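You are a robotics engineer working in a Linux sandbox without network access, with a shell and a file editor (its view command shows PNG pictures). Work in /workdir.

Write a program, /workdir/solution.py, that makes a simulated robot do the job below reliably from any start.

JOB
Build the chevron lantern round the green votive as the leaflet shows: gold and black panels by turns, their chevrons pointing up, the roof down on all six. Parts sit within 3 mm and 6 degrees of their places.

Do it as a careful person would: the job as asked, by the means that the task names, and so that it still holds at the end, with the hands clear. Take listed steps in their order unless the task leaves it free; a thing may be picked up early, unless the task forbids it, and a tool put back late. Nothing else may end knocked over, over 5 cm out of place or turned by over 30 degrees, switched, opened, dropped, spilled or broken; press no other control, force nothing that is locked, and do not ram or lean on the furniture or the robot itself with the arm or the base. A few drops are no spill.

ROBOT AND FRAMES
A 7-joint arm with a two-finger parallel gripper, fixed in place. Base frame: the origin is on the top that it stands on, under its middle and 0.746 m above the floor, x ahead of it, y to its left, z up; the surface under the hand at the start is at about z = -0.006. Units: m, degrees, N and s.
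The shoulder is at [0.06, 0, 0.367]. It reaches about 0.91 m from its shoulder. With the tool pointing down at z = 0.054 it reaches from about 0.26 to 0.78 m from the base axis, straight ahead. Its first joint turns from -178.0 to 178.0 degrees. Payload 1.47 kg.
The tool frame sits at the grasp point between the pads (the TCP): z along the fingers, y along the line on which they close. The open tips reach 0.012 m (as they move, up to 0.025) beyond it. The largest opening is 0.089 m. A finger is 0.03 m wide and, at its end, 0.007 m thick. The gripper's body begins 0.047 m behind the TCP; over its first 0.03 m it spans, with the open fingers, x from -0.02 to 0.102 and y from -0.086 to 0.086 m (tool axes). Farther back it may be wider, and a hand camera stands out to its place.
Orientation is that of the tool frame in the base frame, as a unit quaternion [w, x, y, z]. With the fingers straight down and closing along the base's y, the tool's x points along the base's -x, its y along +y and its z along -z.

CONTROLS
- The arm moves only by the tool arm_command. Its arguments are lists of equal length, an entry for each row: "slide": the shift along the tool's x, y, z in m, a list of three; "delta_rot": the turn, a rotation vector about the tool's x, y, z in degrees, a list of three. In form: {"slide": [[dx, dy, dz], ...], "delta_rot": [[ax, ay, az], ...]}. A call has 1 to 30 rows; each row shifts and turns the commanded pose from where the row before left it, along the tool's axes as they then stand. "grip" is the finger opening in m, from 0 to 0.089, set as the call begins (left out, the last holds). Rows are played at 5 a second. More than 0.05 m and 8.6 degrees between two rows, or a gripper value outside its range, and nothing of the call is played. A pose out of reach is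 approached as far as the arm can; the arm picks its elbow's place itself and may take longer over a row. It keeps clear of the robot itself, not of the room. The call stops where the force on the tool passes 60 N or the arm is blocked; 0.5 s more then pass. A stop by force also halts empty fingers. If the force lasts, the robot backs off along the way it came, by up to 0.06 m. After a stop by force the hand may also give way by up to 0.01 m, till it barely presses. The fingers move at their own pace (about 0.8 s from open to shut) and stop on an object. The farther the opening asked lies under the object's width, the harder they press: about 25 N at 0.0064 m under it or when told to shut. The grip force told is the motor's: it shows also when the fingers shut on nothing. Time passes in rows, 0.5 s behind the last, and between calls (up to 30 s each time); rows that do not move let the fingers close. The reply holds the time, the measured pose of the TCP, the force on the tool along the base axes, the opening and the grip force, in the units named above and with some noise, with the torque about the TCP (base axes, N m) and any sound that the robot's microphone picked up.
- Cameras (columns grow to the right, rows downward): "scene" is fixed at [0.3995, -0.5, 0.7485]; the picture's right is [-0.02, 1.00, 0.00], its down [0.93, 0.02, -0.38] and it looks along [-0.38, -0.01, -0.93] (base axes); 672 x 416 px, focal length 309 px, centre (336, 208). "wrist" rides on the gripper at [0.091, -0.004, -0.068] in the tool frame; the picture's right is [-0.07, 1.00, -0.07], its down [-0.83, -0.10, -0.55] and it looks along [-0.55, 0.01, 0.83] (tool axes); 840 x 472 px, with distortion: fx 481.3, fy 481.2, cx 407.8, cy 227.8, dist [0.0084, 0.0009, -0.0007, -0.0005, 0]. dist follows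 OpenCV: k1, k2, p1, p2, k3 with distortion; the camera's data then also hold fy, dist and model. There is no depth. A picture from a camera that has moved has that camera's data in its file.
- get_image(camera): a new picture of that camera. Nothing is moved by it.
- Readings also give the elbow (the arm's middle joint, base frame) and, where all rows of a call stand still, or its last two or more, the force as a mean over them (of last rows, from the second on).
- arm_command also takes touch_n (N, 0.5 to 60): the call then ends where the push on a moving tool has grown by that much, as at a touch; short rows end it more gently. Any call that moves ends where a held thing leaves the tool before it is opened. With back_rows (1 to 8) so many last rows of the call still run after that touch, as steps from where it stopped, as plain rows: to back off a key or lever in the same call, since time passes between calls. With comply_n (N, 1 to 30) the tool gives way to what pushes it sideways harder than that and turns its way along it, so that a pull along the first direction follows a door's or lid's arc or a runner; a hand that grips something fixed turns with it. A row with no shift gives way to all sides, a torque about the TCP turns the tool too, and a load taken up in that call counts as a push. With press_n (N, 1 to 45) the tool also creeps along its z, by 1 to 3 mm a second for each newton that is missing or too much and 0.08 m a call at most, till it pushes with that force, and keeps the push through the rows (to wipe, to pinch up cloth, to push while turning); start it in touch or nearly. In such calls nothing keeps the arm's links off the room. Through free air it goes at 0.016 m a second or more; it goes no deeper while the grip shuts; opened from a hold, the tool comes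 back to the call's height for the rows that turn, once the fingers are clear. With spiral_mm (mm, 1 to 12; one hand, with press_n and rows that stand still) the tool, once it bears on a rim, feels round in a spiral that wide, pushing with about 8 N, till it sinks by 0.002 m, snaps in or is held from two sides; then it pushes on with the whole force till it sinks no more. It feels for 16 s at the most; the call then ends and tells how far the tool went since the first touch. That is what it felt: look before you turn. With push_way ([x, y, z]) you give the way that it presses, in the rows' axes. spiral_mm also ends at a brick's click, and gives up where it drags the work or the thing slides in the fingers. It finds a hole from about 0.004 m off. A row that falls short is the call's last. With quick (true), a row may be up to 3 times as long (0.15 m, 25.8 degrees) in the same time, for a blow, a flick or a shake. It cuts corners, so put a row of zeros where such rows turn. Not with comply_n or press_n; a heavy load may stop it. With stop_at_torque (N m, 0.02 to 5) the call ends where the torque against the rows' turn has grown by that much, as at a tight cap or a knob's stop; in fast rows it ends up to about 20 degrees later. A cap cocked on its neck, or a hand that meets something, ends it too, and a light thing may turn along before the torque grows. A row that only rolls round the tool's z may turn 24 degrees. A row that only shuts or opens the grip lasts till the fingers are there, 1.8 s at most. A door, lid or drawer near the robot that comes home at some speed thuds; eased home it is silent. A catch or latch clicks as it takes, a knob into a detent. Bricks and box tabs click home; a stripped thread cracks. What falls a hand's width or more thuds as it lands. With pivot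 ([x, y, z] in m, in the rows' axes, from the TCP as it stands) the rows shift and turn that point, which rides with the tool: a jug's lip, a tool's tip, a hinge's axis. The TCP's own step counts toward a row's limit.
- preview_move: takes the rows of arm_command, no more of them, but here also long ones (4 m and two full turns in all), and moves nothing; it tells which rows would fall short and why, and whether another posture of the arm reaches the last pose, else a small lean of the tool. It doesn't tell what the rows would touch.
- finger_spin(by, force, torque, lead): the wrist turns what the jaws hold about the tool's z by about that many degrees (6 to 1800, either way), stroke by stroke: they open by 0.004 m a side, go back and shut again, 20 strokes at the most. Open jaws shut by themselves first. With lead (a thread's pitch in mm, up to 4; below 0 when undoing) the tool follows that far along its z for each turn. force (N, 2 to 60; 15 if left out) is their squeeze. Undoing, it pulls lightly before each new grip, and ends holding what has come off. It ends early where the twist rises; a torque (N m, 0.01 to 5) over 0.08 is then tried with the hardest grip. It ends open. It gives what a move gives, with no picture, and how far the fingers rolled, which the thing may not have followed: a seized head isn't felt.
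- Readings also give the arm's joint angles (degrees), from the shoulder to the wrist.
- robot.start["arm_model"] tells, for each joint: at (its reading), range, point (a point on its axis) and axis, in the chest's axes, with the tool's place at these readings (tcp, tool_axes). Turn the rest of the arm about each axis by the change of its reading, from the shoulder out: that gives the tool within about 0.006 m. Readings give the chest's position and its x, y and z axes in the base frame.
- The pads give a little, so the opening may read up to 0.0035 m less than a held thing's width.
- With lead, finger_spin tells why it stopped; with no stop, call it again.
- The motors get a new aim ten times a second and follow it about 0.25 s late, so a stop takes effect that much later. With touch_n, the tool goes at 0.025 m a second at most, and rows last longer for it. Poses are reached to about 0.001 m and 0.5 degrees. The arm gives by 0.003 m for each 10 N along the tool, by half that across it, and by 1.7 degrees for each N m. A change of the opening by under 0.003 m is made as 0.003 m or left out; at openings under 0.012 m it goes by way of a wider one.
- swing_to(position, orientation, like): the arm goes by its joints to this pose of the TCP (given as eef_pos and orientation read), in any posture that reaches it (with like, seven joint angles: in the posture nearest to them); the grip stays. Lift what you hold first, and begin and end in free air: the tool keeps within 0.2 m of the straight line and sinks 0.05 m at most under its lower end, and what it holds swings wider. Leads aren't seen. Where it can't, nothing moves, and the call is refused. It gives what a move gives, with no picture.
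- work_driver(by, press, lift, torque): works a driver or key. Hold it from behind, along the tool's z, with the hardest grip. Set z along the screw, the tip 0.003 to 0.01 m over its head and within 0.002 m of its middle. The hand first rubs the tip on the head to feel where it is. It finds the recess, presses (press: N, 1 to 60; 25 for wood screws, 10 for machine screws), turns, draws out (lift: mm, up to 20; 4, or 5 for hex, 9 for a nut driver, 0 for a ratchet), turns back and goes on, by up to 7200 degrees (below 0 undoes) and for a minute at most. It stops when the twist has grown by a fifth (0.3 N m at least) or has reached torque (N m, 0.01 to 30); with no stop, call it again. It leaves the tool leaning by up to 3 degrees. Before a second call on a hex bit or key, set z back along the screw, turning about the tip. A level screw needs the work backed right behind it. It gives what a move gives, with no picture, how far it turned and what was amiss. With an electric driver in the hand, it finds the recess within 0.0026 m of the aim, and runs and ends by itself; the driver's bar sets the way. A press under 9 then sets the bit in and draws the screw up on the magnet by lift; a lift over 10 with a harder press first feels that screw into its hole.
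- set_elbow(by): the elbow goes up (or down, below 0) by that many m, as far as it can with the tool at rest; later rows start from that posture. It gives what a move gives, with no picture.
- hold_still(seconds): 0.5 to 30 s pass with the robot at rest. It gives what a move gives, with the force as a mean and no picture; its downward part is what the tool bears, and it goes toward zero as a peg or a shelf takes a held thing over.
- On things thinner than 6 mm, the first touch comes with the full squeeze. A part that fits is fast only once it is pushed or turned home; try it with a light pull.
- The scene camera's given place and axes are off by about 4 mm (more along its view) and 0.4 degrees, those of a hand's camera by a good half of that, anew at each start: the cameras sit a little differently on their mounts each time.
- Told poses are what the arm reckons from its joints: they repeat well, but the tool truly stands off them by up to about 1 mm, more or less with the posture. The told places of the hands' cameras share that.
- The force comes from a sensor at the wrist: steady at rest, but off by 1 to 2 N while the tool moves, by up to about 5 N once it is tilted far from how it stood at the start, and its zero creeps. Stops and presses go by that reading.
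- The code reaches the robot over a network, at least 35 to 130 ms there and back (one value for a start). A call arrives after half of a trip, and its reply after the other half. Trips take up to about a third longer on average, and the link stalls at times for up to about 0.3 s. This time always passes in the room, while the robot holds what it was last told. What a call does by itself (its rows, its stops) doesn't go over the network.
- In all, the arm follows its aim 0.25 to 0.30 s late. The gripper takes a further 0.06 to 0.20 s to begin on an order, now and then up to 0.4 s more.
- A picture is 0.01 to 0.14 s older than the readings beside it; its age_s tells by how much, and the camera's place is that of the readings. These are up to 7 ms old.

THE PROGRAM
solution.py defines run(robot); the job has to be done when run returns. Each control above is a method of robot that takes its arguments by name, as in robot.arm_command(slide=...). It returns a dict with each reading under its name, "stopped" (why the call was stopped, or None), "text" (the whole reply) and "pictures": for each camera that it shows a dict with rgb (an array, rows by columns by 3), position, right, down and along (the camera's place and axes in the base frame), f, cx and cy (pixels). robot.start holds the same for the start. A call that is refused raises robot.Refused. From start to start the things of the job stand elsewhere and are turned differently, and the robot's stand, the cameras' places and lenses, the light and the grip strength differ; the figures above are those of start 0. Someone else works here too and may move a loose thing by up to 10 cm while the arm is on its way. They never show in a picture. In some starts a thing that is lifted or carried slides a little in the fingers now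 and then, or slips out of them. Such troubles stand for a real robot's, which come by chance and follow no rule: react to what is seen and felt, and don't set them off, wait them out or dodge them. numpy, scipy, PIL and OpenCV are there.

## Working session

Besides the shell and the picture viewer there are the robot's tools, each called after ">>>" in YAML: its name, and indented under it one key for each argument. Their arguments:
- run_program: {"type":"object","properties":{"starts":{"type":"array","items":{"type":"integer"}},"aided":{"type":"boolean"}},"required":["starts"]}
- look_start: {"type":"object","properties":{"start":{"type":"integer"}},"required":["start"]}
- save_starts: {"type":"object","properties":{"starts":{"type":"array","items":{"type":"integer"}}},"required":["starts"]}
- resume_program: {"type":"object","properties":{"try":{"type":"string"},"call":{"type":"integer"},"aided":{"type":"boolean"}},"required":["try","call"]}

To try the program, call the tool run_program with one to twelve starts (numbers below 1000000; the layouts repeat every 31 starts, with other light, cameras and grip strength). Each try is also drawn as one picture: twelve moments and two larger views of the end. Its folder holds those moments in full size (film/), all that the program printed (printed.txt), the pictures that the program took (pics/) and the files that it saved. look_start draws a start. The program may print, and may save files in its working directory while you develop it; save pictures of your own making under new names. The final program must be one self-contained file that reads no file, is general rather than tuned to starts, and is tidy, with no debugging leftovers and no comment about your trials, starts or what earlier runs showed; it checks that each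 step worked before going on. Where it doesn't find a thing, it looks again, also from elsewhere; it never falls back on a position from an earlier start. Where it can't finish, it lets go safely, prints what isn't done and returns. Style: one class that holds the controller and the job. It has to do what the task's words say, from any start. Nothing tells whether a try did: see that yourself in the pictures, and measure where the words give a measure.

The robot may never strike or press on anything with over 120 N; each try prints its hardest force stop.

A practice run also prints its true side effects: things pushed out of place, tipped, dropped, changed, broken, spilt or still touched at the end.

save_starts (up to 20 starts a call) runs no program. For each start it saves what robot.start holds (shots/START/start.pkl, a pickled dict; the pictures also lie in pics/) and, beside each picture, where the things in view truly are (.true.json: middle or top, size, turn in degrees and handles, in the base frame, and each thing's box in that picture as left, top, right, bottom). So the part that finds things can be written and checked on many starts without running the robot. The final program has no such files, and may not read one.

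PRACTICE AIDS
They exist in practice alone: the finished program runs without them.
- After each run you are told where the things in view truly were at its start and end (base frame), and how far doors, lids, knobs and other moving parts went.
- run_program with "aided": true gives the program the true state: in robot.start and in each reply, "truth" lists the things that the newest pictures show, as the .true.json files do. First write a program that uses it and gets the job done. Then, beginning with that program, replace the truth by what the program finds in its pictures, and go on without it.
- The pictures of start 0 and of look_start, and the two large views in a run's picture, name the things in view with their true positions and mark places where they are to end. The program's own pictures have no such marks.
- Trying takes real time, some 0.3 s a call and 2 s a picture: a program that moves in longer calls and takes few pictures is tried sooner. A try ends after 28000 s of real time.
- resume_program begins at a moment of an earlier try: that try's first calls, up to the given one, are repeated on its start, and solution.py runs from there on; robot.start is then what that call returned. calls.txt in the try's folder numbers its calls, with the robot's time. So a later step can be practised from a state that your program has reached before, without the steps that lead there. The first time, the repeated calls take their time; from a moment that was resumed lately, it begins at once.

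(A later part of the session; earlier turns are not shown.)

```bash
cd /workdir && sed -n 720,960p src/f_ctl.py; cat dev/dbg.py
```

```text
    def stray_grasps(self, panel):
        """The free grasps on a loose panel: by its faces, which is best, or by its long edges."""
        w, t, h = np.array([PANEL_W, PANEL_T, PANEL_H]) * self.size
        sites = [(shift(z=z * h) @ turn(x=side) @ turn(z=90), FRETTED, w, {0.01: 0.5, 0.006: 0.8, 0.002: 1.2})
                 for z in (0.88, 0.78, 0.68, 0.58, 0.48, 0.35, 0.2) for side in (90, -90)]
        sites += [(shift(x * w, 0, z * h) @ turn(y=way), PANEL, t, {0.026: 0.0, 0.018: 0.2})
                  for x, z, way in [(0, 1, 180), (0, 0, 0), *((x, z, -180 * x) for x in (0.5, -0.5) for z in (0.85, 0.6, 0.2))]]
        others = self.scenery()
        for (site, model, width, depths), flip, lean in product(sites, (0, 180), range(-75, 76, 5)):
            for depth, weakness in depths.items():
                hand = tips_at(panel.pose @ site @ turn(z=flip) @ shift(z=depth), lean, width)
                way = [hand, hand @ shift(z=-0.03), shift(z=0.04) @ hand @ shift(z=-0.03), shift(z=0.04) @ hand]
                if self.may_pass(way, width + 0.01, others, [panel]):
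                    lever = np.linalg.norm((middle(panel) - (panel.pose @ site)[:3, 3])[:2])
                    yield SimpleNamespace(way=way, model=model, width=width, grip=np.linalg.inv(hand) @ panel.pose,
                                          cost=self.awkwardness(hand) + weakness + 4 * lever)
                    break

    def stand_for(self, grip, gap, colour):
        """The best (hand's pose, slot, flip) to stand up a panel that is held in a given way, or None."""
        keys = self.vacancies(colour) + self.vacancies("holder")
        hands = {(key, flip): self.seat(key) @ turn(z=flip) @ np.linalg.inv(grip) for key, flip in product(keys, (0, 180))}
        for (key, flip), hand in sorted(hands.items(), key=lambda item: self.awkwardness(item[1])):
            way = [hand, shift(z=0.012) @ hand @ grip @ turn(y=5) @ np.linalg.inv(grip), shift(z=0.06) @ hand]
            if self.may_pass(way, gap + 0.012, self.scenery()) and self.reaches(*way):
                return hand, key, flip
        return None

    def plan_rescue(self, panel):
        """The best grasp from which a loose panel can be stood up, or else the best of all."""
        grasps = sorted(self.stray_grasps(panel), key=lambda g: g.cost + ((180 - tilt_of(g.grip)) / 45) ** 2)
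        direct = (g for g in grasps if tilt_of(g.grip) > 123 and self.reaches(*g.way) and self.stand_for(g.grip, g.width, panel.name))
        indirect = (g for g in sorted(grasps, key=lambda g: g.cost)[:120]
                    if self.reaches(*g.way) and self.bed_for(panel.pose, g.grip, g.width) is not None)
        return next(direct, None) or next(indirect, None)

    def plan_drag(self, panel):
        """A pose of the shut fingers on a loose panel, and a slide that gives it more room; or None."""
        def room(slide):
            return self.room(middle(panel) + slide, others)

        def unhindered(slide):
            stages = (body(PANEL, shift(*slide * t) @ panel.pose, self.size) for t in (0.15, 0.3, 0.5, 0.75, 1))
            return all(self.over_known_ground(stage) and all(
                clearance(stage, o) > min(clearance(panel, o) - 0.001, 0.002) for o in others) for stage in stages)

        others = [o for o in self.scenery() if o is not panel]
        sites = apply(panel.pose, np.outer((0.5, 0.1, 0.92), PANEL_H * self.size * UP))
        hands = (tips_at(hand_pose(site + 0.003 * UP, facing), lean, 0.0)
                 for site, facing, lean in product(sites, range(0, 360, 20), (0, 20, 40, 55)))
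        hands = sorted((h for h in hands if self.may_pass([h, shift(z=0.05) @ h], 0.0, others, [panel])), key=self.awkwardness)
        slides = [s for length in (0.09, 0.06, 0.03) for s in ring(length, 0, 90) if room(s) > room(0) + 0.012 and unhindered(s)]
        for slide, hand in product(sorted(slides, key=room, reverse=True), hands):
            way = [shift(*slide * t) @ hand for t in (1, 0.5, 0)]
            if self.may_pass(way, 0.0, others) and self.reaches(*way, shift(z=0.05) @ hand):
                return hand, slide
        return None

    def drag(self, hand, slide):
        """Slides a loose panel along under the lightly pressed finger tips."""
        log('drag lean %.0f twist %.0f' % (180 - tilt_of(hand), self.twist(hand)), slide.round(3))  #DBG
        self.tried.append(hand)
        self.drags += 1
        self.swing_over(hand)
        self.travel(shift(z=0.04) @ hand, grip=0.0)
        if self.feel(shift(z=-0.01) @ hand, speed=0.012):
            self.play([self.aim] * 4 + [shift(*slide) @ self.aim], 0.006, 5, 0, press_n=5, push_way=(-hand[2, :3]).tolist())
            self.aim, self.adrift = self.tool, True
        self.rise(0.05)

    def bed_for(self, pose, grip, gap):
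        """The hand's pose that lays a panel on a roomy patch of the table, to be stood up from there; or None."""
        others = self.scenery()
        spots = [self.polar(radius, self.bearing(self.vacated) + angle, self.table_z)
                 for radius in np.arange(0.3, 0.62, 0.03) for angle in range(-40, 41, 4)]
        spots = sorted((spot for spot in spots if self.room(spot, others) > 0.06),
                       key=lambda spot: 0.1 * np.linalg.norm(spot - self.vacated[:3, 3]) - min(self.room(spot, others), 0.16))
        levellings = sorted((righting(side * pose[:3, 1]) for side in (1, -1)), key=np.linalg.norm)
        ways = (90, -90, 120, -120, 0, 140, -140, 65, -65)
        for share, levelling, spot, way in product((1, 0.7, 0.4), levellings, spots[:30], ways):
            toward = self.bearing(shift(*spot)) + 180 + way
            laid = turn(z=toward - heading((turn(*levelling) @ pose)[:3, 2])) @ turn(*levelling * share) @ pose
            laid[:3, 3] = spot - laid[:3, 2] * PANEL_H / 2
            hand = laid @ np.linalg.inv(grip)
            lowest = np.r_[corners(body(PANEL, laid, self.size)), apply(hand, finger_model(gap).corners)][:, 2].min()
            hand = shift(z=self.table_z - lowest) @ hand
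            regrasps = [tips_at(hand_pose(spot + off, toward), 45, PANEL_W) @ shift(z=-0.03) for off in ring(0.02, 0, 4)]
            if (self.may_pass([hand], gap + 0.004, others) and self.may_pass(regrasps, 0.06, others)
                    and self.reaches(*regrasps, hand, shift(z=0.07) @ hand)):
                log('lay flat', share, way, spot.round(2), 'lean %.0f room %.2f' % (180 - tilt_of(hand), self.room(spot, others)))  #DBG
                return hand
        return None

    def rescue(self, stray):
        """Brings a fallen panel one step nearer to standing in a slot; False where it cannot be got at."""
        stray.support = 0.0
        panel = self.find_stray(stray)
        if not panel:
            return False
        panel.name, remaining = stray.name, [s for s in self.strays if s is not stray]
        for key in self.vacancies(panel.name) + self.vacancies("holder"):
            if tilt_of(panel.pose) < 8 and np.linalg.norm((panel.pose - self.seat(key))[:3, 3]) < 0.004:
                log('stray stands in', key)  #DBG
                self.note_panel(key, panel.pose, panel.name)
                self.strays = remaining
                return True
        grasp = self.plan_rescue(panel)
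        self.strays = [*remaining, panel]
        if not grasp:
            log('! no grasp')  #DBG
            return False
        log('grasp', 'edge' if grasp.width > 0.01 else 'face', 'lean %.0f twist %.0f then %.0f cost %.2f' % (180 - tilt_of(grasp.way[0]), self.twist(grasp.way[0]), 180 - tilt_of(grasp.grip), grasp.cost), np.linalg.inv(grasp.grip)[:3, 3].round(3))  #DBG
        self.pick_stray(panel, grasp)
        self.strays = remaining
        self.rise(0.025, speed=0.03)
        self.look()
        stand = self.stand_for(self.load.pose, self.gap, panel.name)
        log('stand', stand and (*stand[1], 'lean %.0f twist %.0f' % (180 - tilt_of(stand[0]), self.twist(stand[0]))))  #DBG
        if not stand:
            bed = self.bed_for(self.held().pose, self.load.pose, self.gap)
            self.set_down(self.load.source if bed is None else bed)
            raise RuntimeError("a fallen panel has to be gripped anew")
        self.swing_over(stand[0])
        self.insert_panel(*stand[1:])
        self.unfold()
        return True

    def pick_stray(self, panel, grasp):
        """Closes in along the fingers, which may come to rest on what the panel lies on, and grips it."""
        self.tried.append(grasp.way[0])
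        self.swing_over(grasp.way[1])
        self.travel(grasp.way[1], grip=grasp.width + 0.01)
        seen = fit([self.look()], panel, np.multiply(FREELY, 0.1), [o for o in self.scenery() if o is not panel])
        log('  close', show(seen), mm(difference(panel.pose, seen.pose)))  #DBG
        if seen.seen > 0.3 and seen.support < 0.3:
            raise RuntimeError("the fallen panel has moved")
        if self.feel(grasp.way[0] @ shift(z=0.004), speed=0.01):
            short = difference(self.tool, grasp.way[0])[2]
            log('  touched %.1f short' % (short * 1000), self.force)  #DBG
            if short > 0.006:
                raise RuntimeError("something is in the fingers' way")
            self.move(grasp.way[0] @ shift(z=tip_reach(self.gap) - tip_reach(grasp.width) - short + 0.0002), rest=0)
        self.clasp(body(grasp.model, panel.pose, self.size, panel.name), grasp.width)

    # -- roof

    def roof_grasp(self):
        roof = self.parts["roof"]
        pose = roof.pose
        flats = sorted(wrap(heading(pose[:3, 0]) - self.bearing(pose), 60) + np.arange(-60, 61, 60), key=abs)
        options = [*product(sorted(range(-20, 41, 4), key=abs), flats), *product((40, 44, 48), flats[0] * np.array([0.6, 0.3, 0]))]
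        for lean, twist in options:
            facing, slant = self.bearing(pose) + 180 + twist, np.sin(np.radians(lean))
            tips = apply(turn(z=facing), [-0.004 * slant, 0, ROOF_NECK * self.size + 0.002 + 0.012 * abs(slant)])
            hand = hand_pose(pose[:3, 3] + tips, facing, lean) @ shift(z=-tip_reach(2 * CHIMNEY * self.size))
            if self.has_room(hand, 0.062, self.scenery("roof"), [roof]) and self.reaches(hand, shift(z=0.045) @ hand):
                log('  roof lean', lean, 'twist %.0f flat %.0f' % (twist, flats[0]))  #DBG
                return hand
        raise RuntimeError("the roof is out of reach")

    def roof_seat(self):
        return self.parts["base"].pose @ shift(z=(SLOT_FLOOR + PANEL_H - GROOVE_DEPTH) * self.size)

    def seat_roof(self):
        """Lowers the held roof till its groove has taken the tops of all six panels."""
        def hand(height, x=0.0, y=0.0):
            hands = [self.carrying(self.roof_seat() @ shift(x, y, height) @ turn(z=60.0 * i)) for i in range(6)]
            return min(hands, key=lambda pose: abs(self.twist(pose) - twist))

        twist = 0.0
        self.look()
        twist = self.twist(hand(0))
        for x, y, _ in [(0, 0, 0), (0, 0, 0), *ring(0.002, 0, 6)]:
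            self.hover("base", lambda: hand(0.046))
            self.move(hand(0.031, x, y), speed=0.05, rest=0)
            touched = self.feel(hand(0.007, x, y), hand(0.004), hand(-0.007), speed=0.008, force=5)
            log('roof down at', mm(difference(hand(0) @ self.load.pose, self.held().pose)), self.force, self.joints)  #DBG
            if touched and self.tool[2, 3] < hand(0.002)[2, 3]:
                self.note("roof", self.held())
                return self.release()
            log('! roof not down')  #DBG
            self.rise(0.025)
        raise RuntimeError("the roof does not go down on the panels")

    def place_roof(self):
        self.search("roof")
        for tolerance in (0.0018, 0.0022, 0.003):
            self.take("roof", self.roof_grasp, 2 * CHIMNEY * self.size, 0.062)
            self.seat_roof()
            views = self.look_round(middle(self.parts["roof"]))
            roof = fit(views, self.parts["roof"], FREELY, (), (10, 6, 4, 2.5, 2))
            if roof.support < 0.5 or not self.refit(views, "base"):
                break
            self.note("roof", roof)
            log('roof sits', show(roof), mm(difference(self.roof_seat(), roof.pose)))  #DBG
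            if np.linalg.norm((roof.pose - self.roof_seat())[:3, 3]) < tolerance and tilt_of(roof.pose) < 2:
                return
            log('! roof off')  #DBG
        raise RuntimeError("the roof is not seen to sit squarely on the lantern")

    # -- the job

    def let_go(self):
        """Frees the hand, putting what it holds back where it was taken."""
        for action in (lambda: self.rise(0.03), lambda: self.set_down(self.load.source)):
            if self.load:
                with suppress(RuntimeError):
                    action()
        with suppress(RuntimeError):
            if self.load:
                self.feel(shift(z=self.table_z - self.keel(self.aim)[2] - 0.005) @ self.aim, speed=0.025)
                self.lose(self.held())
            self.release()
        with suppress(RuntimeError):
            self.unfold()

    def attempt(self, step):
        """Repeats a step till it is done; False where there were too many setbacks."""
        while self.setbacks < MOST_SETBACKS:
            try:
                step()
                return True
            except (RuntimeError, self.robot.Refused) as setback:
                log('! setback t%.0f' % self.reply['time'], step.__name__, setback)  #DBG
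                print(f"Setback: {setback}")
                self.setbacks += 1
                self.let_go()
        return False

    def build(self):
        steps = [(self.unfold, "raising the arm"), (self.calibrate, "measuring the base"),
                 (self.survey_holder, "finding the panels"), (self.place_votive, "seating the votive"),
                 (self.place_panels, "setting the panels"), (self.place_roof, "putting on the roof")]
        while steps and self.attempt(steps[0][0]):
            del steps[0]
        print("Not done: " + ", ".join(words for _, words in steps) if steps else "The lantern is built.")


def run(robot):
    LanternBuilder(robot).build()


import pickle, traceback
np.set_printoptions(suppress=True, linewidth=200)
LOG = []
def log(*a): LOG.append(' '.join(' '.join(str(x).split()) if i else str(x) for i, x in enumerate(a)))
def mm(d): return (d * [1000, 1000, 1000, 1, 1, 1]).round(2)
def show(b): return '%s yaw %.2f tilt %.2f k %.4f sup %.2f seen %.2f rms %.2f'%(np.round(b.pose[:3,3]*1000,1),heading(b.pose[:3,0]),tilt_of(b.pose),b.size,b.support,b.seen,getattr(b,'rms',0))
class Rec:
    def __init__(s, r): s.r = r; s.start = r.start; s.Refused = r.Refused; s.calls = [('start', {}, s.pack(r.start))]
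    def pack(s, o):
        o = dict(o); o['pictures'] = {k: {**v, 'rgb': cv2.imencode('.png', np.asarray(v['rgb']))[1]} for k, v in o.get('pictures', {}).items()}; return o
    def __getattr__(s, n):
        def f(**kw):
            try: o = getattr(s.r, n)(**kw)
            except s.Refused as e:
                s.calls.append((n, kw, str(e))); log('REFUSED', n, e); raise
            s.calls.append((n, kw, s.pack(o)))
            if n == 'get_image': log('#%d %s' % (len(s.calls) - 1, kw['camera']))
            return o
        return f
_run = run
def run(robot):
    r = Rec(robot)
    try: _run(r)
    except Exception:
        log(traceback.format_exc()); print(traceback.format_exc().strip().split('\n')[-1][:120])
    open('log.txt', 'w').write('\n'.join(LOG) + '\n'); pickle.dump(r.calls, open('rec.pkl', 'wb'))
def TRUE(b, p):
    T = [o['truth'] for _, _, o in b.robot.calls if isinstance(o, dict) and 'truth' in o]
    T = [t for t in T[-1] if 'chevron panel' in t['name']] if T else []
    if not T: return ''
    t = min(T, key=lambda t: np.linalg.norm(t['centre'] - middle(p)))
    return 'TRUE %s err %s tilt %d' % (t['name'][0], ((middle(p) - t['centre']) * 1000).round(1), t['tilt'])
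```

```bash
cd /workdir && cat src/a_geo.py src/b_model.py src/c_vis.py
```

```text
"""Builds the chevron lantern: votive, three gold panels, three black panels, roof.

Parts are proposed by colour and then located by fitting wire models to the edges in the
hand camera's pictures. Poses are 4 x 4 matrices in the base frame; lengths are in m.
"""
from contextlib import suppress
from functools import lru_cache
from itertools import product
from types import SimpleNamespace

import cv2
import numpy as np
from scipy.optimize import least_squares
from scipy.spatial import ConvexHull
from scipy.spatial.transform import Rotation

# Dimensions of the kit at size 1; its actual size is measured.
BASE_FOOT, BASE_TOP, BASE_H = 0.062, 0.058, 0.021
SLOT_AT, SLOT_LENGTH, SLOT_MOUTH, SLOT_FLOOR = 0.047, 0.0491, 0.0062, 0.006
SEAT_R, SEAT_FLOOR = 0.0306, 0.009
PANEL_W, PANEL_T, PANEL_H = 0.048, 0.0028, 0.110
WINDOW_W, WINDOW_SILL, WINDOW_HEAD = 0.040, 0.021, 0.094
CHEVRON_APEX, CHEVRON_PITCH, CHEVRON_BAR, CHEVRON_SLOPE = 0.0374, 0.0138, 0.0049, 0.70
HOLDER_W, HOLDER_H, HOLDER_FLOOR = 0.1498, 0.0216, 0.006
HOLDER_SLOTS = list(product((-0.04, 0.04), (-0.055, 0.0, 0.055)))
VOTIVE_R, VOTIVE_BORE, VOTIVE_H = 0.0278, 0.0251, 0.0634
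ROOF_RIM, ROOF_EAVE, ROOF_NECK, ROOF_H = 0.060, 0.014, 0.040, 0.062
CHIMNEY, FLUE, GROOVE_DEPTH = 0.018, 0.013, 0.011

UP = np.array([0.0, 0.0, 1.0])
FREELY = [0.003, 0.003, 0.003, 4, 4, 4, 0]  # the spread of a fit in all six directions


# ---------------------------------------------------------------- geometry

def unit(v):
    return v / (np.linalg.norm(v, axis=-1, keepdims=True) + 1e-12)


def wrap(angle, period=360.0):
    return (angle + period / 2) % period - period / 2


def heading(v):
    return np.degrees(np.arctan2(v[1], v[0]))


def shift(x=0.0, y=0.0, z=0.0):
    pose = np.eye(4)
    pose[:3, 3] = x, y, z
    return pose


def turn(x=0.0, y=0.0, z=0.0):
    """Pose of a rotation vector in degrees."""
    pose = np.eye(4)
    pose[:3, :3] = cv2.Rodrigues(np.radians([x, y, z]))[0]
    return pose


def nudge(step):
    return shift(*step[:3]) @ turn(*step[3:6])


def about(point, rotation):
    return shift(*point) @ rotation @ shift(*-np.asarray(point))


def difference(a, b):
    """The step (shift, rotation vector) in a's axes that leads from pose a to pose b."""
    d = np.linalg.inv(a) @ b
    return np.r_[d[:3, 3], Rotation.from_matrix(d[:3, :3]).as_rotvec(degrees=True)]


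def apply(pose, points):
    return np.asarray(points) @ pose[:3, :3].T + pose[:3, 3]


def tilt_of(pose):
    return np.degrees(np.arccos(np.clip(pose[2, 2], -1, 1)))


def righting(v):
    """The rotation vector that turns a direction straight up."""
    return unit(np.cross(v, UP)) * np.degrees(np.arccos(np.clip(v[2], -1, 1)))


def ring(radius, z, n=24):
    a = np.arange(n) * 2 * np.pi / n
    return np.c_[radius * np.cos(a), radius * np.sin(a), np.full(n, z)]


def hexagon(apothem, z):
    return ring(apothem / np.cos(np.pi / 6), z, 6)


def rectangle(length, width, z):
    return np.array([[-1, -1, 0], [1, -1, 0], [1, 1, 0], [-1, 1, 0]]) * [length / 2, width / 2, 0] + z * UP


def loop(points):
    return list(zip(points, np.roll(points, -1, axis=0)))


def prism(lower, upper):
    return loop(lower) + loop(upper) + list(zip(lower, upper))


def slot_pose(i):
    return turn(z=60.0 * i) @ shift(y=SLOT_AT)


# ---------------------------------------------------------------- wire models

def wire_model(edge_groups, solids, period=360.0, enough=0.5, probes=(), contour=lambda eye: []):
    """The shape of a thing.

    edge_groups: (weight, edges); solids: convex point sets; period: the turn after which it looks
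    the same; enough: the support that confirms it; probes: (colour, points); contour: the
    (weight, edge) pairs that depend on the eye's place.
    """
    edges = np.array([edge for _, group in edge_groups for edge in group])
    return SimpleNamespace(
        edges=edges, weights=np.array([weight for weight, group in edge_groups for _ in group]),
        dots=np.vstack([np.linspace(a, b, int(np.linalg.norm(b - a) / 0.005) + 2) for a, b in edges]),
        corners=np.vstack(solids), solids=[np.unique(ConvexHull(s).equations.round(7), axis=0) for s in solids],
        period=period, enough=enough, probes=probes, contour=contour)


def base_model():
    foot, top = hexagon(BASE_FOOT, 0), hexagon(BASE_TOP, BASE_H)
    slots = [loop(apply(slot_pose(i), rectangle(SLOT_LENGTH, SLOT_MOUTH, BASE_H))) for i in range(6)]
    return wire_model(
        [(1.0, loop(top)), (1.0, [e for s in slots for e in s[1::2]]),
         (0.3, [e for s in slots for e in s[::2]]), (0.3, loop(ring(SEAT_R, BASE_H)))],
        [np.r_[foot, top]], 60.0, 0.7,
        [("metal", np.r_[ring(0.015, BASE_H, 6), ring(0.038, BASE_H, 14)]), ("table", ring(0.092, 0.005))])


def roof_model():
    rim, eave = hexagon(ROOF_RIM, 0), hexagon(ROOF_RIM, ROOF_EAVE)
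    neck, top = hexagon(CHIMNEY, ROOF_NECK), hexagon(CHIMNEY, ROOF_H)
    return wire_model(
        [(1.0, loop(eave) + loop(top) + loop(hexagon(FLUE, ROOF_H))),
         (0.7, loop(neck) + list(zip(eave, neck))), (0.2, loop(rim) + list(zip(neck, top)))],
        [np.r_[rim, eave, neck], np.r_[neck, top]], 60.0, 0.66,
        [("metal", np.r_[ring(0.025, 0.038, 8), ring(0.045, 0.024, 14)]), ("table", ring(0.092, 0.01))])


def votive_model():
    def flanks(eye):
        half = np.degrees(np.arccos(min(1.0, VOTIVE_R / np.hypot(*eye[:2]))))
        return [(1.0, apply(turn(z=heading(eye) + a), [foot[0], top[0]])) for a in (half, -half)]

    foot, top = ring(VOTIVE_R, 0, 36), ring(VOTIVE_R, VOTIVE_H, 36)
    return wire_model(
        [(1.0, loop(top)), (0.5, loop(ring(VOTIVE_BORE, VOTIVE_H, 36))), (0.5, loop(foot))],
        [np.r_[foot, top]], 0.0, 0.5,
        [("wax", ring(0.01, VOTIVE_H - 0.002, 6)), ("glass", np.r_[ring(0.022, 0.008, 10), ring(0.026, 0.03, 10)]),
         ("table", ring(0.07, 0.03))], flanks)


def holder_model():
    foot, top = rectangle(HOLDER_W, HOLDER_W, 0), rectangle(HOLDER_W, HOLDER_W, HOLDER_H)
    return wire_model(
        [(1.0, loop(top)), (0.3, loop(foot) + list(zip(foot, top)))], [np.r_[foot, top]], 90.0, 0.6,
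        [("wood", np.r_[ring(0.025, HOLDER_H, 8), ring(0.05, HOLDER_H, 16), ring(0.066, HOLDER_H)]),
         ("table", ring(0.125, 0.005))])


def fretwork():
    """The edges of a panel's chevrons, window and outline in its middle plane, and the sides on which they are open."""
    half, rim = WINDOW_W / 2, PANEL_W / 2
    bars = [(CHEVRON_APEX + i * CHEVRON_PITCH + side * CHEVRON_BAR / 2, side) for i, side in product(range(5), (-1, 1))]
    lines = [((0, z), (half, z - CHEVRON_SLOPE * half), (CHEVRON_SLOPE * side, side)) for z, side in bars]
    lines += [((0, WINDOW_SILL), (half, WINDOW_SILL), (0, 1)), ((0.3 * half, WINDOW_HEAD), (half, WINDOW_HEAD), (0, -1)),
              ((0, 0), (rim, 0), (0, -1)), ((0, PANEL_H), (rim, PANEL_H), (0, 1)), ((rim, 0), (rim, PANEL_H), (1, 0))]
    lines = np.array([[(mirror * x, 0, z) for x, z in line] for line, mirror in product(lines, (1, -1))])
    return lines[:, :2], unit(lines[:, 2])


def panel_model(fretted):
    def silhouette(eye):
        """An edge counts less where its cut face shows beside it."""
        slant = ((eye - edges[:, 0]) * sides).sum(axis=1) / (abs(eye[1]) + 1e-9)
        offsets = np.sign(slant * eye[1])[:, None, None] * [0, PANEL_T / 2, 0]
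        return list(zip(np.interp(slant, (0, 0.3), (1.0, 0.15)), edges - offsets)) if fretted else []

    (edges, sides), foot, top = fretwork(), rectangle(PANEL_W, PANEL_T, 0), rectangle(PANEL_W, PANEL_T, PANEL_H)
    return wire_model([(0.0 if fretted else 1.0, prism(foot, top))], [np.r_[foot, top]], 180.0, 0.4, contour=silhouette)


@lru_cache
def finger_model(gap, margin=0.0):
    def section(width, thickness, z):
        return rectangle(width + 2 * margin, thickness + 2 * margin, z + margin) + [0, (gap + thickness) / 2, 0]

    pad = np.r_[section(0.030, 0.008, tip_reach(gap)), section(0.032, 0.013, tip_reach(gap) - 0.04)]
    link = np.r_[pad[4:], section(0.038, 0.041, -0.047)]
    parts = [part * [1, side, 1] for part in (pad, link) for side in (1, -1)]
    return wire_model([(1.0, prism(part[:4], part[4:])) for part in parts], parts)


@lru_cache
def hand_model(gap):
    """The gripper's knuckles, its camera and the wrist, as boxes (x from, x to, width, z from, z to)."""
    boxes = [(-0.025, 0.025, max(0.115, gap + 0.085), -0.047, -0.13), (0, 0.102, 0.1, -0.047, -0.12),
             (0, 0.125, 0.1, -0.077, -0.12), (-0.048, 0.048, 0.096, -0.077, -0.28)]
    boxes = [np.vstack([rectangle(b - a, width, z) + [(a + b) / 2, 0, 0] for z in zs]) for a, b, width, *zs in boxes]
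    return wire_model([(1.0, prism(box[:4], box[4:])) for box in boxes], boxes)


def tip_reach(gap):
    """How far the finger tips stand beyond the TCP; they swing on links."""
    return np.sqrt(0.055 ** 2 - (gap / 2 - 0.0093) ** 2) - 0.0302


def body(model, pose, size=1.0, name=None):
    return SimpleNamespace(model=model, pose=pose, size=size, name=name, support=0.0, seen=0.0)


def corners(thing):
    return apply(thing.pose, thing.model.corners * thing.size)


def middle(thing):
    return corners(thing).mean(axis=0)


def clearance(a, b):
    """About the distance between two bodies; below zero where they overlap."""
    def outside(one, other):
        dots = apply(np.linalg.inv(one.pose) @ other.pose, other.model.dots * other.size)
        return min((planes[:, :3] @ dots.T + planes[:, 3:] * one.size).max(axis=0).min() for planes in one.model.solids)

    return min(outside(a, b), outside(b, a))


BASE, ROOF, VOTIVE, HOLDER = base_model(), roof_model(), votive_model(), holder_model()
PANEL, FRETTED = panel_model(False), panel_model(True)


# ---------------------------------------------------------------- vision

def make_view(picture, mount=np.eye(4)):
    """A picture with its camera; mount corrects the camera's told pose."""
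    told = shift(*picture["position"])
    told[:3, :3] = Rotation.from_matrix(np.c_[picture["right"], picture["down"], picture["along"]]).as_matrix()
    return SimpleNamespace(
        rgb=cv2.GaussianBlur(np.asarray(picture["rgb"], np.float32), (0, 0), 0.6), told=told, pose=told @ mount,
        focal=np.array([picture["f"], picture.get("fy", picture["f"])]),
        centre=np.array([picture["cx"], picture["cy"]]) - 0.5, dist=picture.get("dist", np.zeros(5)), hiding=[])


def project(view, points, pose=None):
    pose = view.pose if pose is None else pose
    c = (points - pose[:3, 3]) @ pose[:3, :3]
    depth = np.maximum(c[..., 2], 1e-4)
    x, y = c[..., 0] / depth, c[..., 1] / depth
    k1, k2, p1, p2, k3 = view.dist
    x, y = np.clip(x, -3, 3), np.clip(y, -3, 3)
    r = np.minimum(x * x + y * y, 2.0)
    gain = 1 + r * (k1 + r * (k2 + r * k3))
    return np.stack([x * gain + 2 * p1 * x * y + p2 * (r + 2 * x * x),
                     y * gain + 2 * p2 * x * y + p1 * (r + 2 * y * y)], -1) * view.focal + view.centre


def in_frame(view, pixels, margin=2):
    return np.all((pixels >= margin) & (pixels < np.array(view.rgb.shape[1::-1]) - 1 - margin), axis=-1)


def sample(image, pixels):
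    """Bilinear values of an image at pixel positions of any array shape."""
    flat = pixels.reshape(-1, 2).astype(np.float32)
    grid = np.pad(flat, ((0, 1024 - len(flat) % 1024), (0, 0))).reshape(-1, 1024, 2)
    values = cv2.remap(image, grid, None, cv2.INTER_LINEAR, borderMode=cv2.BORDER_REPLICATE)
    return values.reshape(-1, *image.shape[2:])[:len(flat)].reshape(*pixels.shape[:-1], *image.shape[2:])


def sight(view, points, bodies):
    """The share of the way from the camera to each point that is free of the (body, margin) pairs."""
    free = np.ones(len(points))
    for thing, margin in bodies:
        inverse = np.linalg.inv(thing.pose)
        ends, eye = apply(inverse, points) / thing.size, apply(inverse, view.pose[:3, 3]) / thing.size
        for planes in thing.model.solids:
            outside = planes[:, :3] @ eye + planes[:, 3] - margin
            rate = (ends - eye) @ planes[:, :3].T + 1e-12
            cross = -outside / rate
            enters = np.where(rate < 0, cross, 0).max(axis=1, initial=0)
            leaves = np.where(rate > 0, cross, 1).min(axis=1)
            free = np.where(enters < np.minimum(leaves, free), enters, free)
    return free


def unhidden(view, points, bodies):
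    return sight(view, points, bodies) == 1


def edge_samples(view, thing, others=(), spacing=4.0):
    """Visible points on a body's edges: model points, directions, weights, and the share in view."""
    contour = thing.model.contour(apply(np.linalg.inv(thing.pose), view.pose[:3, 3]) / thing.size)
    weights, edges = map(np.array, zip(*zip(thing.model.weights, thing.model.edges), *contour))
    ends = project(view, apply(thing.pose, edges * thing.size))
    counts = np.clip(np.linalg.norm(ends[:, 1] - ends[:, 0], axis=1) / spacing, 1, 60).astype(int)
    index = np.repeat(np.arange(len(edges)), counts)
    along = np.concatenate([(np.arange(n) + 1) / (n + 1) for n in counts])
    ways = edges[index, 1] - edges[index, 0]
    points = edges[index, 0] + along[:, None] * ways
    world = apply(thing.pose, points * thing.size)
    facing = unhidden(view, world, [(thing, -0.0001)]) | (index >= len(thing.model.edges))
    keep = facing & in_frame(view, project(view, world), 4)
    keep &= unhidden(view, world, [(o, 0.001) for o in [*others, *view.hiding]])
    return points[keep], unit(ways[keep]), weights[index][keep], keep.sum() / max(facing.sum(), 1)


def image_edges(view, pose, points, ways):
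    """Pixel positions and unit normals of edge points given in the axes of a pose."""
    pixels = project(view, apply(pose, points))
    tangent = unit(project(view, apply(pose, points + 1e-4 * ways)) - pixels)
    return pixels, tangent[..., ::-1] * [1, -1]


def nearest_edges(view, pixels, normals, reach):
    """Offset along each normal to the likeliest picture edge within reach (px), and its weight."""
    steps = np.arange(-np.ceil(reach) - 1.5, np.ceil(reach) + 1.6, 0.5)
    line = pixels[:, None] + steps[:, None] * normals[:, None]
    tangent = (normals[:, ::-1] * [1, -1])[:, None]
    profile = np.mean([sample(view.rgb, line + t * tangent) for t in (-1.5, -0.5, 0.5, 1.5)], axis=0)
    change, level = profile[:, 2:] - profile[:, :-2], profile[:, 1:-1] + 12
    tint = change - level * (change.sum(2) / level.sum(2))[..., None]
    strength = np.sqrt(change.mean(2) ** 2 + 6 * (tint ** 2).mean(2)) / np.sqrt(level.mean((1, 2)))[:, None]
    left, mid, right = strength[:, :-2], strength[:, 1:-1], strength[:, 2:]
    merit = np.sqrt(mid) * ((mid >= left) & (mid > right)) * np.exp(-(steps[2:-2] / reach) ** 2)
    rows, best = np.arange(len(pixels)), merit.argmax(axis=1)
    a, b, c = left[rows, best], mid[rows, best], right[rows, best]
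    offset = steps[2:-2][best] + np.clip(0.25 * (c - a) / (2 * b - a - c + 1e-6), -0.25, 0.25)
    return offset, np.clip((b - 0.2) / 0.4, 0, 1) * (merit[rows, best] > 0)


def fit(views, thing, spread, others=(), reaches=(6, 4, 2.5, 2), mount_spread=np.zeros(6)):
    """Fits a body to picture edges.

    spread holds the prior deviations of its shift, turn (in its own axes) and size; zero fixes
    a value. With mount_spread the camera's pose on the hand is fitted too. The returned body
    carries support (share of its visible edges that were found), seen and mount.
    """
    scale = np.r_[spread, mount_spread]
    free = np.flatnonzero(scale)

    def unpack(x):
        full = np.zeros(13)
        full[free] = x * scale[free]
        return body(thing.model, thing.pose @ nudge(full), thing.size + full[6]), nudge(full[7:])

    def misses(x):
        now, mount = unpack(x)
        return np.concatenate([
            ((project(v, apply(now.pose, p * now.size), v.pose @ mount) - target) * n).sum(1)
            for v, p, n, target in matches])

    x = np.zeros(len(free))
    for reach in reaches:
        now, mount = unpack(x)
        matches, weights, found, seen = [], [], [], []
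        for view in views:
            moved = SimpleNamespace(**{**vars(view), "pose": view.pose @ mount})
            points, ways, weight, share = edge_samples(moved, now, others)
            pixels, normals = image_edges(moved, now.pose, points * now.size, ways)
            offset, clarity = nearest_edges(view, pixels, normals, reach)
            matches.append((view, points, normals, pixels + offset[:, None] * normals))
            weights.extend(weight)
            found.extend(clarity)
            seen.append(share)
        weights, found = np.array(weights), np.array(found)
        miss = misses(x)
        for _ in range(3 if len(free) else 0):
            slope = np.array([misses(x + 1e-3 * e) - miss for e in np.eye(len(x))]) / 1e-3
            trust = weights * found / (1 + (miss / (0.3 * reach)) ** 2) ** 2
            x = x - np.linalg.solve(slope * trust @ slope.T + np.eye(len(x)), slope @ (trust * miss) + x)
            miss = misses(x)
    now, mount = unpack(x)
    now.mount, now.seen = mount, np.mean(seen)
    tolerance = max(1.0, 0.0005 * views[0].focal[0] / np.linalg.norm(middle(now) - views[0].pose[:3, 3]))
    now.support = (weights * found * (np.abs(miss) < tolerance)).sum() / max(weights.sum(), 5.0)
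    now.rms = np.sqrt(np.average(np.minimum(miss**2,1),weights=weights*found+1e-9)) if len(miss) else 0  #DBG
    return now


def best_fit(views, thing, poses, spread, others=(), reaches=(6, 4, 2.5, 2)):
    """The best of the fits that begin at the given poses."""
    fits = (fit(views, body(thing.model, pose, thing.size), spread, others, reaches) for pose in poses)
    return max(fits, key=lambda fitted: fitted.support)


def reconcile(views, sightings):
    """The one body, with the camera's mount, that explains what each view saw by itself."""
    first = sightings[0]

    def unpack(x):
        return body(first.model, first.pose @ shift(*x[:3]), first.size + x[3]), shift(*x[4:])

    def misses(x):
        thing, mount = unpack(x)
        outline = (corners(thing) - thing.pose[:3, 3]) / thing.size
        return np.ravel([project(view, corners(thing), view.pose @ mount) - project(view, s.pose[:3, 3] + outline * s.size)
                         for view, s in zip(views, sightings)]).tolist() + list(x[4:] / 0.003)

    return unpack(least_squares(misses, np.zeros(7), x_scale=0.01).x)
```

```bash
cd /workdir && cat src/d_find.py src/e_seek.py; cat dev/ed.py dev/res2.sh dev/ev.py; ls runs | tail -30
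```

```text
def tones(rgb):
    """Log ratios green/red and green/blue, and log brightness."""
    c = np.log(rgb + 4)
    return np.stack([c[..., 1] - c[..., 0], c[..., 1] - c[..., 2], c[..., 1]], -1)


# Ranges of the tones, relative to the green table's, and the share of probes that should lie in them.
COLOURS = {
    "table": ((-0.06, -0.08, -1.0), (0.06, 0.08, 0.7), 1.0),
    "metal": ((-0.28, -0.25, -1.5), (-0.06, 0.05, 2.0), 1.0),
    "wood": ((-0.65, -0.03, -1.6), (-0.23, 1.2, 1.0), 0.7),
    "wax": ((-0.28, -0.25, 0.05), (0.15, 0.12, 2.0), 0.8),
    "glass": ((0.13, -0.25, -2.0), (3.0, 0.45, 0.8), 0.35),
}


def colour_match(view, model, places, size):
    """How well the colours round each place on the table suit the model, from 0 to 1."""
    image = tones(view.rgb)
    seen = {}
    for name, points in model.probes:
        pixels = project(view, places[:, None] + points * size)
        seen[name] = sample(image, pixels), in_frame(view, pixels, 0)
    around = seen["table"][0]
    greener = np.argsort(around[..., 0], axis=1)[:, 12:20, None]
    table = np.median(np.take_along_axis(around, greener, axis=1), axis=1, keepdims=True)
    score = np.clip((table[:, 0, :2].sum(1) - np.percentile(image[..., :2].sum(2), 90) + 0.17) / 0.06, 0, 1)
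    for name, (values, framed) in seen.items():
        low, high, share = COLOURS[name]
        inside = np.clip(0.5 + np.minimum(values - table - low, high - (values - table)) / 0.04, 0, 1).prod(2)
        score *= np.minimum(np.where(framed, inside, 0.4 * share).mean(1) / share, 1)
    return score


def propose(view, model, table_z, size, count):
    """The places within the arm's reach whose colours suit the model best, with their scores."""
    step = 0.006 if model is VOTIVE else 0.01
    axis = np.arange(-1.02, 1.02, step)
    places = np.stack([*np.meshgrid(axis, axis), np.full((len(axis),) * 2, table_z)], -1).reshape(-1, 3)
    radius = np.hypot(places[:, 0], places[:, 1])
    places = places[(radius > 0.17) & (radius < 1.02) & in_frame(view, project(view, places + 0.03 * UP))]
    if not len(places):
        return []
    scores = np.concatenate([colour_match(view, model, places[i:i + 8000], size) for i in range(0, len(places), 8000)])
    best = []
    while len(best) < count and scores.max() > 0.15:
        distance = np.linalg.norm(places - places[scores.argmax()], axis=1)
        plateau = (distance < 0.035) & (scores > 0.9 * scores.max())
        best.append((places[plateau].mean(axis=0), scores.max()))
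        scores[distance < 0.06] = 0
    return best


def edge_field(view):
    """Per pixel, the edge direction as a doubled angle, its length saturating with contrast."""
    image = np.sqrt(view.rgb + 4)
    image = 2.5 * image - 1.5 * image.mean(axis=2, keepdims=True)
    gx, gy = (cv2.Sobel(image, cv2.CV_32F, i, 1 - i, scale=1 / 8) for i in (1, 0))
    field = np.stack([(gx * gx - gy * gy).mean(2), 2 * (gx * gy).mean(2)], -1)
    return cv2.GaussianBlur(field / (np.linalg.norm(field, axis=2, keepdims=True) + 0.03), (0, 0), 0.7)


def align(view, model, place, sizes, others=(), span=0.024):
    """The position, yaw and size near a place at which the model's edges best match the picture's."""
    field = edge_field(view)
    step = np.clip(1.5 * np.linalg.norm(place - view.pose[:3, 3]) / view.focal[0], 0.0012, 0.004)
    axis = np.arange(-span, span + 1e-6, step)
    offsets = np.stack(np.meshgrid(axis, axis), -1).reshape(-1, 2)
    best, best_score = body(model, shift(*place), sizes[0]), -np.inf
    for size, yaw in product(sizes, np.arange(0, model.period or 1, 4.0)):
        trial = body(model, shift(*place) @ turn(z=yaw), size)
        points, ways, weights, _ = edge_samples(view, trial, others, spacing=0.012 / step)
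        if len(points) < 10:
            continue
        pixels, normals = image_edges(view, trial.pose, points * size, ways)
        world = apply(trial.pose, points * size)
        slopes = np.stack([project(view, world + 1e-3 * e) - pixels for e in np.eye(3)[:2]]) / 1e-3
        wanted = np.c_[normals[:, 0] ** 2 - normals[:, 1] ** 2, 2 * normals.prod(1)] * weights[:, None]
        scores = np.einsum("opc,pc->o", sample(field, pixels + np.tensordot(offsets, slopes, 1)), wanted) / weights.sum()
        if scores.max() > best_score:
            best, best_score = body(model, shift(*offsets[scores.argmax()]) @ trial.pose, size), scores.max()
    return best


def detect(view, model, table_z, size=None, others=(), count=3):
    """Candidates for a part that stands on the table, the best first."""
    sizes = [size] if size else [0.93, 0.98, 1.03, 1.08]
    found = []
    for place, colour in propose(view, model, table_z, np.mean(sizes), count):
        spread = [0.005, 0.005, 0.001, 0, 0, 4 if model.period else 0, 0.003 if size else 0.03]
        thing = fit([view], align(view, model, place, sizes, others), spread, others, (4, 3, 2))
        thing.score = colour * thing.support * min(1.0, 1.5 * thing.seen)
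        found.append(thing)
    return sorted(found, key=lambda t: -t.score)


def yellowness(view, panel, others):
    """How much yellower than neutral the plain band along a panel's top looks (log red/blue)."""
    band = [(x, y, PANEL_H - z) for x in np.linspace(-0.021, 0.021, 12)
            for y, z in [(0, 0), *product((-PANEL_T / 2, PANEL_T / 2), (0.003, 0.006, 0.009))]]
    points = apply(panel.pose, np.array(band) * panel.size)
    pixels = project(view, points)
    keep = in_frame(view, pixels) & unhidden(view, points, [(panel, -0.0001), *((o, 0.001) for o in [*others, *view.hiding])])
    if not keep.any():
        return 0.0
    values = tones(sample(view.rgb, pixels[keep]))
    return float(np.median(values[:, 1] - values[:, 0]))


def pattern_scores(layers, centres, axes, points, ways):
    """How well edge points match the views' edge fields, for many poses at once.

    Each layer is a view with an image of its edge field and of the depth up to which it sees.
    """
    total = 0.0
    for view, image in layers:
        seen_axes = (view.pose[:3, :3].T @ axes).astype(np.float32)
        origin = ((centres - view.pose[:3, 3]) @ view.pose[:3, :3]).astype(np.float32)
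        x, y, z = np.moveaxis(seen_axes @ points.T + origin[:, :, None], 1, 0)
        dx, dy, dz = np.moveaxis(seen_axes @ ways.T, 1, 0)
        u, v = dx * z - x * dz, dy * z - y * dz
        values = sample(image, np.stack([x / z, y / z], -1) * view.focal + view.centre)
        match = (values[..., 0] * (v * v - u * u) - values[..., 1] * 2 * u * v) / (u * u + v * v + 1e-9)
        facing = np.abs((seen_axes[:, :, 1] * unit(origin)).sum(1))
        total += (match * (z < values[..., 2])).mean(1) * np.minimum(2 * facing, 1)
    return total


def seek_panel(views, place, size, others):
    """Fits of a panel that lies in any way near a place on the table.

    Many random poses are scored; the better ones climb through ever sharper edge fields.
    """
    random, count, centre = np.random.default_rng(0), 600000, PANEL_H / 2 * UP
    edges = (fretwork()[0] - centre) * size
    edges = np.r_[edges[0:20:5], edges[1:20:5], edges, edges, edges[-6:], edges[-2:], edges[-2:], edges[-2:]]
    points = np.float32(edges[:, 0] + random.uniform(0.15, 0.85, (len(edges), 1)) * (edges[:, 1] - edges[:, 0]))
    ways = np.float32(unit(edges[:, 1] - edges[:, 0]))
    images = []
    for view in views:
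        rows, columns = np.indices(view.rgb.shape[:2]).reshape(2, -1)
        rays = apply(view.pose, np.c_[(np.c_[columns, rows] - view.centre) / view.focal, np.ones(len(rows))])
        depth = sight(view, rays, [(o, 0.005 if o.model is PANEL else -0.002) for o in [*others, *view.hiding]])
        images.append((edge_field(view), np.pad(np.float32(depth).reshape(view.rgb.shape[:2])[1:-1, 1:-1], 1)))

    def blurred(blur):
        return [(v, np.dstack([cv2.GaussianBlur(f, (0, 0), blur), d])) for v, (f, d) in zip(views, images)]

    slants = random.normal(0, 1, (count, 2)) * random.choice([8, 60], (count, 2)) + [90, 0]
    axes = Rotation.from_euler("ZXZ", np.c_[random.uniform(0, 360, count), slants], degrees=True).as_matrix()
    rests = random.choice([0, 0, 0, 0.01, HOLDER_H, HOLDER_H, HOLDER_H, SEAT_FLOOR + VOTIVE_H], count)
    heights = (rests + np.abs(axes[:, 2]) @ [PANEL_W, PANEL_T, PANEL_H] / 2) * size
    centres = place + np.c_[random.normal(0, 1, (count, 2)) * random.choice([0.04, 0.12], (count, 1)), heights]
    layers = blurred(5)
    scores = np.concatenate([pattern_scores(layers, c, a, points[:8], ways[:8])
                             for c, a in zip(np.split(centres, 30), np.split(axes, 30))])
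    for keep, blur, rounds in ((30000, 4, 0), (1500, 3, 25), (400, 1.5, 60), (100, 0.7, 100)):
        best, layers = np.argsort(-scores)[:keep], blurred(blur)
        centres, axes = centres[best], axes[best]
        scores = pattern_scores(layers, centres, axes, points, ways)
        for _ in range(rounds):
            stride = blur * random.uniform(0.2, 1.2, (keep, 1))
            hop = axes[:, :, 2] * CHEVRON_PITCH * size * np.round(random.normal(0, 0.6, (keep, 1))) / 2
            moved = centres + hop + 0.001 * stride * random.normal(size=(keep, 3))
            turned = axes @ Rotation.from_rotvec([0.03, 0.02, 0.05] * stride * random.normal(size=(keep, 3))).as_matrix()
            trial = pattern_scores(layers, moved, turned, points, ways)
            better = trial > scores
            centres[better], axes[better], scores[better] = moved[better], turned[better], trial[better]
    found = []
    while len(found) < 4 and scores.max() > 0:
        pose = shift(*centres[scores.argmax()])
        pose[:3, :3] = axes[scores.argmax()]
        found.append(fit(views, body(FRETTED, pose @ shift(*-centre * size), size), FREELY, others, (4, 3, 2)))
        scores[np.linalg.norm(centres - pose[:3, 3], axis=1) < 0.004] = 0
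    return found


def evidence(panel):
    return panel.support * min(1.0, 2.5 * panel.seen)


def cells(points):
    """The indices of places in a map that goes by the cm from -1.2 to 1.2 m."""
    return tuple(np.clip(np.round(points[..., :2] * 100).astype(np.int32) + 120, 0, 240).T)


def known_ground(views, table_z, things):
    """A map of the distance from where the table is neither seen bare nor bears one of the things."""
    places = np.dstack([*np.mgrid[-120:121, -120:121] / 100, np.full((241, 241), table_z)])
    known = np.zeros((241, 241), np.uint8)
    for thing in things:
        cv2.fillConvexPoly(known, cv2.convexHull(np.column_stack(cells(corners(thing))[::-1])), 1)
    known = cv2.dilate(known, np.ones((5, 5)))
    for view in views:
        image, pixels = tones(cv2.blur(view.rgb, (3, 3)))[..., :2], project(view, places)
        table = np.median(image[image.sum(2) > np.percentile(image.sum(2), 80)], axis=0)
        known |= in_frame(view, pixels) & np.all(np.abs(sample(image, pixels) - table) < 0.075, axis=2)
    return known * cv2.distanceTransform(known | cv2.medianBlur(known, 3), cv2.DIST_L2, 5) / 100


import re
class F:
    def __init__(s,p): s.p=p; s.s=open(p).read()
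    def __enter__(s): return s
    def __exit__(s,e,*a):
        if e is None: open(s.p,'w').write(s.s)
    def rep(s,a,b):
        assert s.s.count(a)==1,(s.s.count(a),a); s.s=s.s.replace(a,b)
    def repf(s,name,new):
        a=s.s.index('    def %s('%name); m=re.search(r'\n    (def |# --)|\n\ndef ',s.s[a+5:]); s.s=s.s[:a]+new.lstrip('\n')+s.s[a+5+m.start():]
#!/bin/bash
dev/res.sh $(cd runs; ls -d $1_start*) | sed -E 's/ \| sw [0-9.]+ [0-9]+//g; s/ \| ! a fallen panel (has to be gripped anew|had to be drawn out)//; s/lay flat[^|]*\| grasp/grasp/; s/stand None \| lay flat/lay/; s/(load sup [0-9.]+) \[[^]]*\]/\1/; s/( \| REFUSED swing_to it found no way there; nothing moved)+/ | REFUSED/g; s/ \| ! a part slipped out of the fingers//; s/ cost [0-9.]+ \[[^]]*\]//; s/ room [0-9.]+//; s/ e\[[^]]*\]//' | grep -vE '^[0-9]+ (touched -?[0-9.]+|load sup [0-9.]+)$'
import pickle,sys,glob,numpy as np
def judge(T):
    b=[t for t in T if t['name']=='lantern base']
    if not b: return 'no base in truth'
    b=b[0]; k=b['size'][0]/0.14318; c=np.array(b['centre'][:2]); z=b['foot_top_z'][0]; out=[]; ok=True
    P=[]
    for t in T:
        d=np.array(t['centre'][:2])-c; r=np.linalg.norm(d); h=(t['foot_top_z'][0]-z)
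        if t['name']=='green votive':
            g=r<0.003 and abs(h-0.009*k)<0.002 and t['tilt']<3; ok&=g; out.append('vot r%.1f h%.1f t%d'%(r*1e3,(h-0.009*k)*1e3,t['tilt']))
        elif t['name']=='lantern roof':
            g=r<0.003 and abs(h-0.105*k)<0.0025 and t['tilt']<3; ok&=g; out.append('roof r%.1f h%.1f t%d y%.0f'%(r*1e3,(h-0.105*k)*1e3,t['tilt'],(t['yaw']-b['yaw']+30)%60-30))
        elif 'chevron panel' in t['name']:
            g=abs(r-0.047*k)<0.003 and abs(h-0.006*k)<0.002 and t['tilt']<5; ok&=g
            P.append((np.arctan2(d[1],d[0]),t['name'][0]+('%d'%t['tilt'] if g else '!(r%.0f h%.0f t%d)'%(r*1e3,h*1e3,t['tilt']))))
    P=[p for _,p in sorted(P)]
    ok&=len(P)==6 and all(P[i][0]!=P[i-1][0] for i in range(6)) and len(out)==2
    return ('OK  ' if ok else 'BAD ')+' | '.join(out)+' | '+' '.join(P)
for d in sorted(glob.glob('/workdir/runs/*'))[-int(sys.argv[1]):]:
    try: c=pickle.load(open(d+'/rec.pkl','rb'))
    except Exception as e: print(d,e); continue
    R=[o for _,_,o in c if isinstance(o,dict)]
    T=[o['truth'] for o in R if 'truth' in o]
    L=open(d+'/log.txt').read().strip().split('\n')
    print(d.split('/')[-1], 't%.0f'%[o['time'] for o in R if 'time' in o][-1], judge(T[-1]) if T else 'unaided')
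    for l in L:
        if l.startswith(('!','REFUSED','Runtime','Refused')) or 'Error' in l: print('      ',l[:170])
022_start27
022_start28
023_start22
023_start24
023_start26
023_start28
023_start29
023_start30
024_start20
024_start22
024_start24
024_start26
024_start28
024_start30
025_start0
025_start1
025_start15
025_start17
025_start19
025_start23
025_start8
025_start9
026_start1
026_start15
026_start17
026_start21
026_start23
026_start3
026_start4
026_start7
```

```bash
cd /workdir && diff dev/src_v4/f_ctl.py src/f_ctl.py | grep -n -A6 -B6 "front" | head -80; grep -n -A32 "def insert_panel" dev/src_v4/f_ctl.py; grep -n -A32 "def insert_panel" dev/src_v2/f_ctl.py
```

```text
62->         unmoved = np.linalg.norm((thing.pose - known.pose)[:3, 3]) < 0.0015
63->         return near.seen <= 0.08 or (unmoved and thing.support > 0.75 * known.model.enough)
64-511a529,530
65->             if self.vacated is None:
66->                 self.vacated = self.parts["votive"].pose
67-597,598c616,618
68:<                 touched = self.feel(hand(front, -0.007, 2, aside), hand(doubt, -0.011, 0, aside),
69-<                                     hand(doubt, -depth - 0.008, 0, aside), force=4)
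70----
71:>                 front += (self.tool - self.aim)[:3, 3] @ self.held().pose[:3, 0] - 0.4 * slack
72:>                 touched = self.feel(hand(front, -0.007, 2, aside), hand(front - 0.0007, -0.011, 0, aside),
73:>                                     hand(front - 0.0007, -depth - 0.008, 0, aside), force=4)
74-617a638,652
75->         self.drags = 0
76-> 
77->     def clearing_move(self, stray, sources):
78->         """The slots from and to which a panel goes to make room round a fallen one; or None."""
79->         def distance(key):
575:    def insert_panel(self, key, flip):
576-        """Puts the held panel into a slot, one corner first.
577-
578-        Tipped, and set back along the slot, the panel sinks till its lower edge meets the slot's
579-        rear end. That touch tells its height. It then slides forward, straightens and goes down.
580-        """
581-        corner, depth = [PANEL_W * self.size / 2, 0, 0], (BASE_H - SLOT_FLOOR) * self.size
582-        slack = 0.0005 if key[0] == "base" else 0.002
583-
584-        def hand(along, height, tip=0.0, across=0.0):
585-            foot = self.seat(key) @ turn(z=flip) @ shift(along, across, depth + height)
586-            return self.carrying(foot @ about(corner, turn(y=tip)))
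587-
588-        for doubt, aside in ((0, 0), (0.0005, 0), (0.0015, 0.0012), (0.0015, -0.0012), (0.0035, 0.0024), (0.0035, -0.0024)):
589-            back, front = -0.003 - slack - doubt, 0.0013 + doubt
590-            self.hover(key[0], lambda: hand(0, 0.04))
591-            self.move(hand(back, 0.034, 5, aside), spin=15, rest=0)
592-            if self.feel(hand(back, -0.02, 5, aside), speed=0.008, force=2.5):
593-                slid = self.tool[2, 3] - hand(back, -0.004 * self.size, 5)[2, 3]
594-                log(' slid %.1f' % (slid * 1000), self.force)  #DBG
595-                self.load.pose = self.load.pose @ shift(z=-slid)
596-                self.move(hand(back, -0.0025, 5, aside), hand(front, -0.0025, 5, aside), speed=0.006, rest=0)
597-                touched = self.feel(hand(front, -0.007, 2, aside), hand(doubt, -0.011, 0, aside),
598-                                    hand(doubt, -depth - 0.008, 0, aside), force=4)
599-                log(' down at', mm(difference(hand(0, -depth) @ self.load.pose, self.held().pose)), self.force, self.joints)  #DBG
600-                if touched and self.tool[2, 3] < hand(0, 0.002 - depth)[2, 3]:
601-                    return self.leave_panel(key)
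602-                self.load.pose = self.load.pose @ shift(z=slid)
603-            log('! insertion failed', key, mm(difference(hand(0, 0) @ self.load.pose, self.held().pose)))  #DBG
604-            self.rise(0.025)
605-        raise RuntimeError("a panel does not go into its slot")
606-
607-    def leave_panel(self, key):
463:    def insert_panel(self, slot):
464-        """Puts the held panel into a slot of the base, one corner first.
465-
466-        Tipped, and set back along the slot, the panel sinks till its lower edge meets the slot's
467-        rear end. That touch tells its height. It then slides forward, straightens and goes down.
468-        """
469-        corner, depth = [PANEL_W * self.size / 2, 0, 0], (BASE_H - SLOT_FLOOR) * self.size
470-
471-        def hand(along, height, tip=0.0, flip=None):
472-            seat = self.parts["base"].pose @ self.slots("base")[slot] @ turn(z=side if flip is None else flip)
473-            return self.carrying(seat @ shift(along, 0, depth + height) @ about(corner, turn(y=tip)))
474-
475-        side = min((0, 180), key=lambda flip: abs(self.twist(hand(0, 0, 0, flip))) + 180 * (not self.reaches(hand(0, 0, 5, flip))))
476-        for play in (0.0025, 0.0025, 0.004, 0.006):
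477-            self.hover("base", lambda: hand(0, 0.04))
478-            self.move(hand(-play, 0.034, 5), spin=15, rest=0)
479-            if self.feel(hand(-play, -0.008, 5), speed=0.008, force=2.5):
480-                slid = self.tool[2, 3] - hand(-play, -0.004 * self.size, 5)[2, 3]
481-                log(' slid %.1f' % (slid * 1000), self.force)  #DBG
482-                self.load.pose = self.load.pose @ shift(z=-slid)
483-                self.move(hand(-play, -0.0025, 5), hand(play - 0.0012, -0.0025, 5), speed=0.006, rest=0)
484-                touched = self.feel(hand(play - 0.0012, -0.007, 2), hand(play - 0.0025, -0.011),
485-                                    hand(play - 0.0025, -depth - 0.008), force=4)
486-                log(' down at', mm(difference(hand(0, -depth), self.tool)), self.force, self.joints)  #DBG
487-                if touched and self.tool[2, 3] < hand(0, 0.002 - depth)[2, 3]:
488-                    return
489-                self.load.pose = self.load.pose @ shift(z=slid)
490-            log('! insertion failed', mm(difference(hand(0, 0), self.tool)))  #DBG
491-            self.rise(0.025)
492-        raise RuntimeError("a panel does not go into its slot")
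493-
494-    def place_panel(self, slot, colour):
495-        sources = [i for i, (c, _) in self.racked.items() if c == colour]
```

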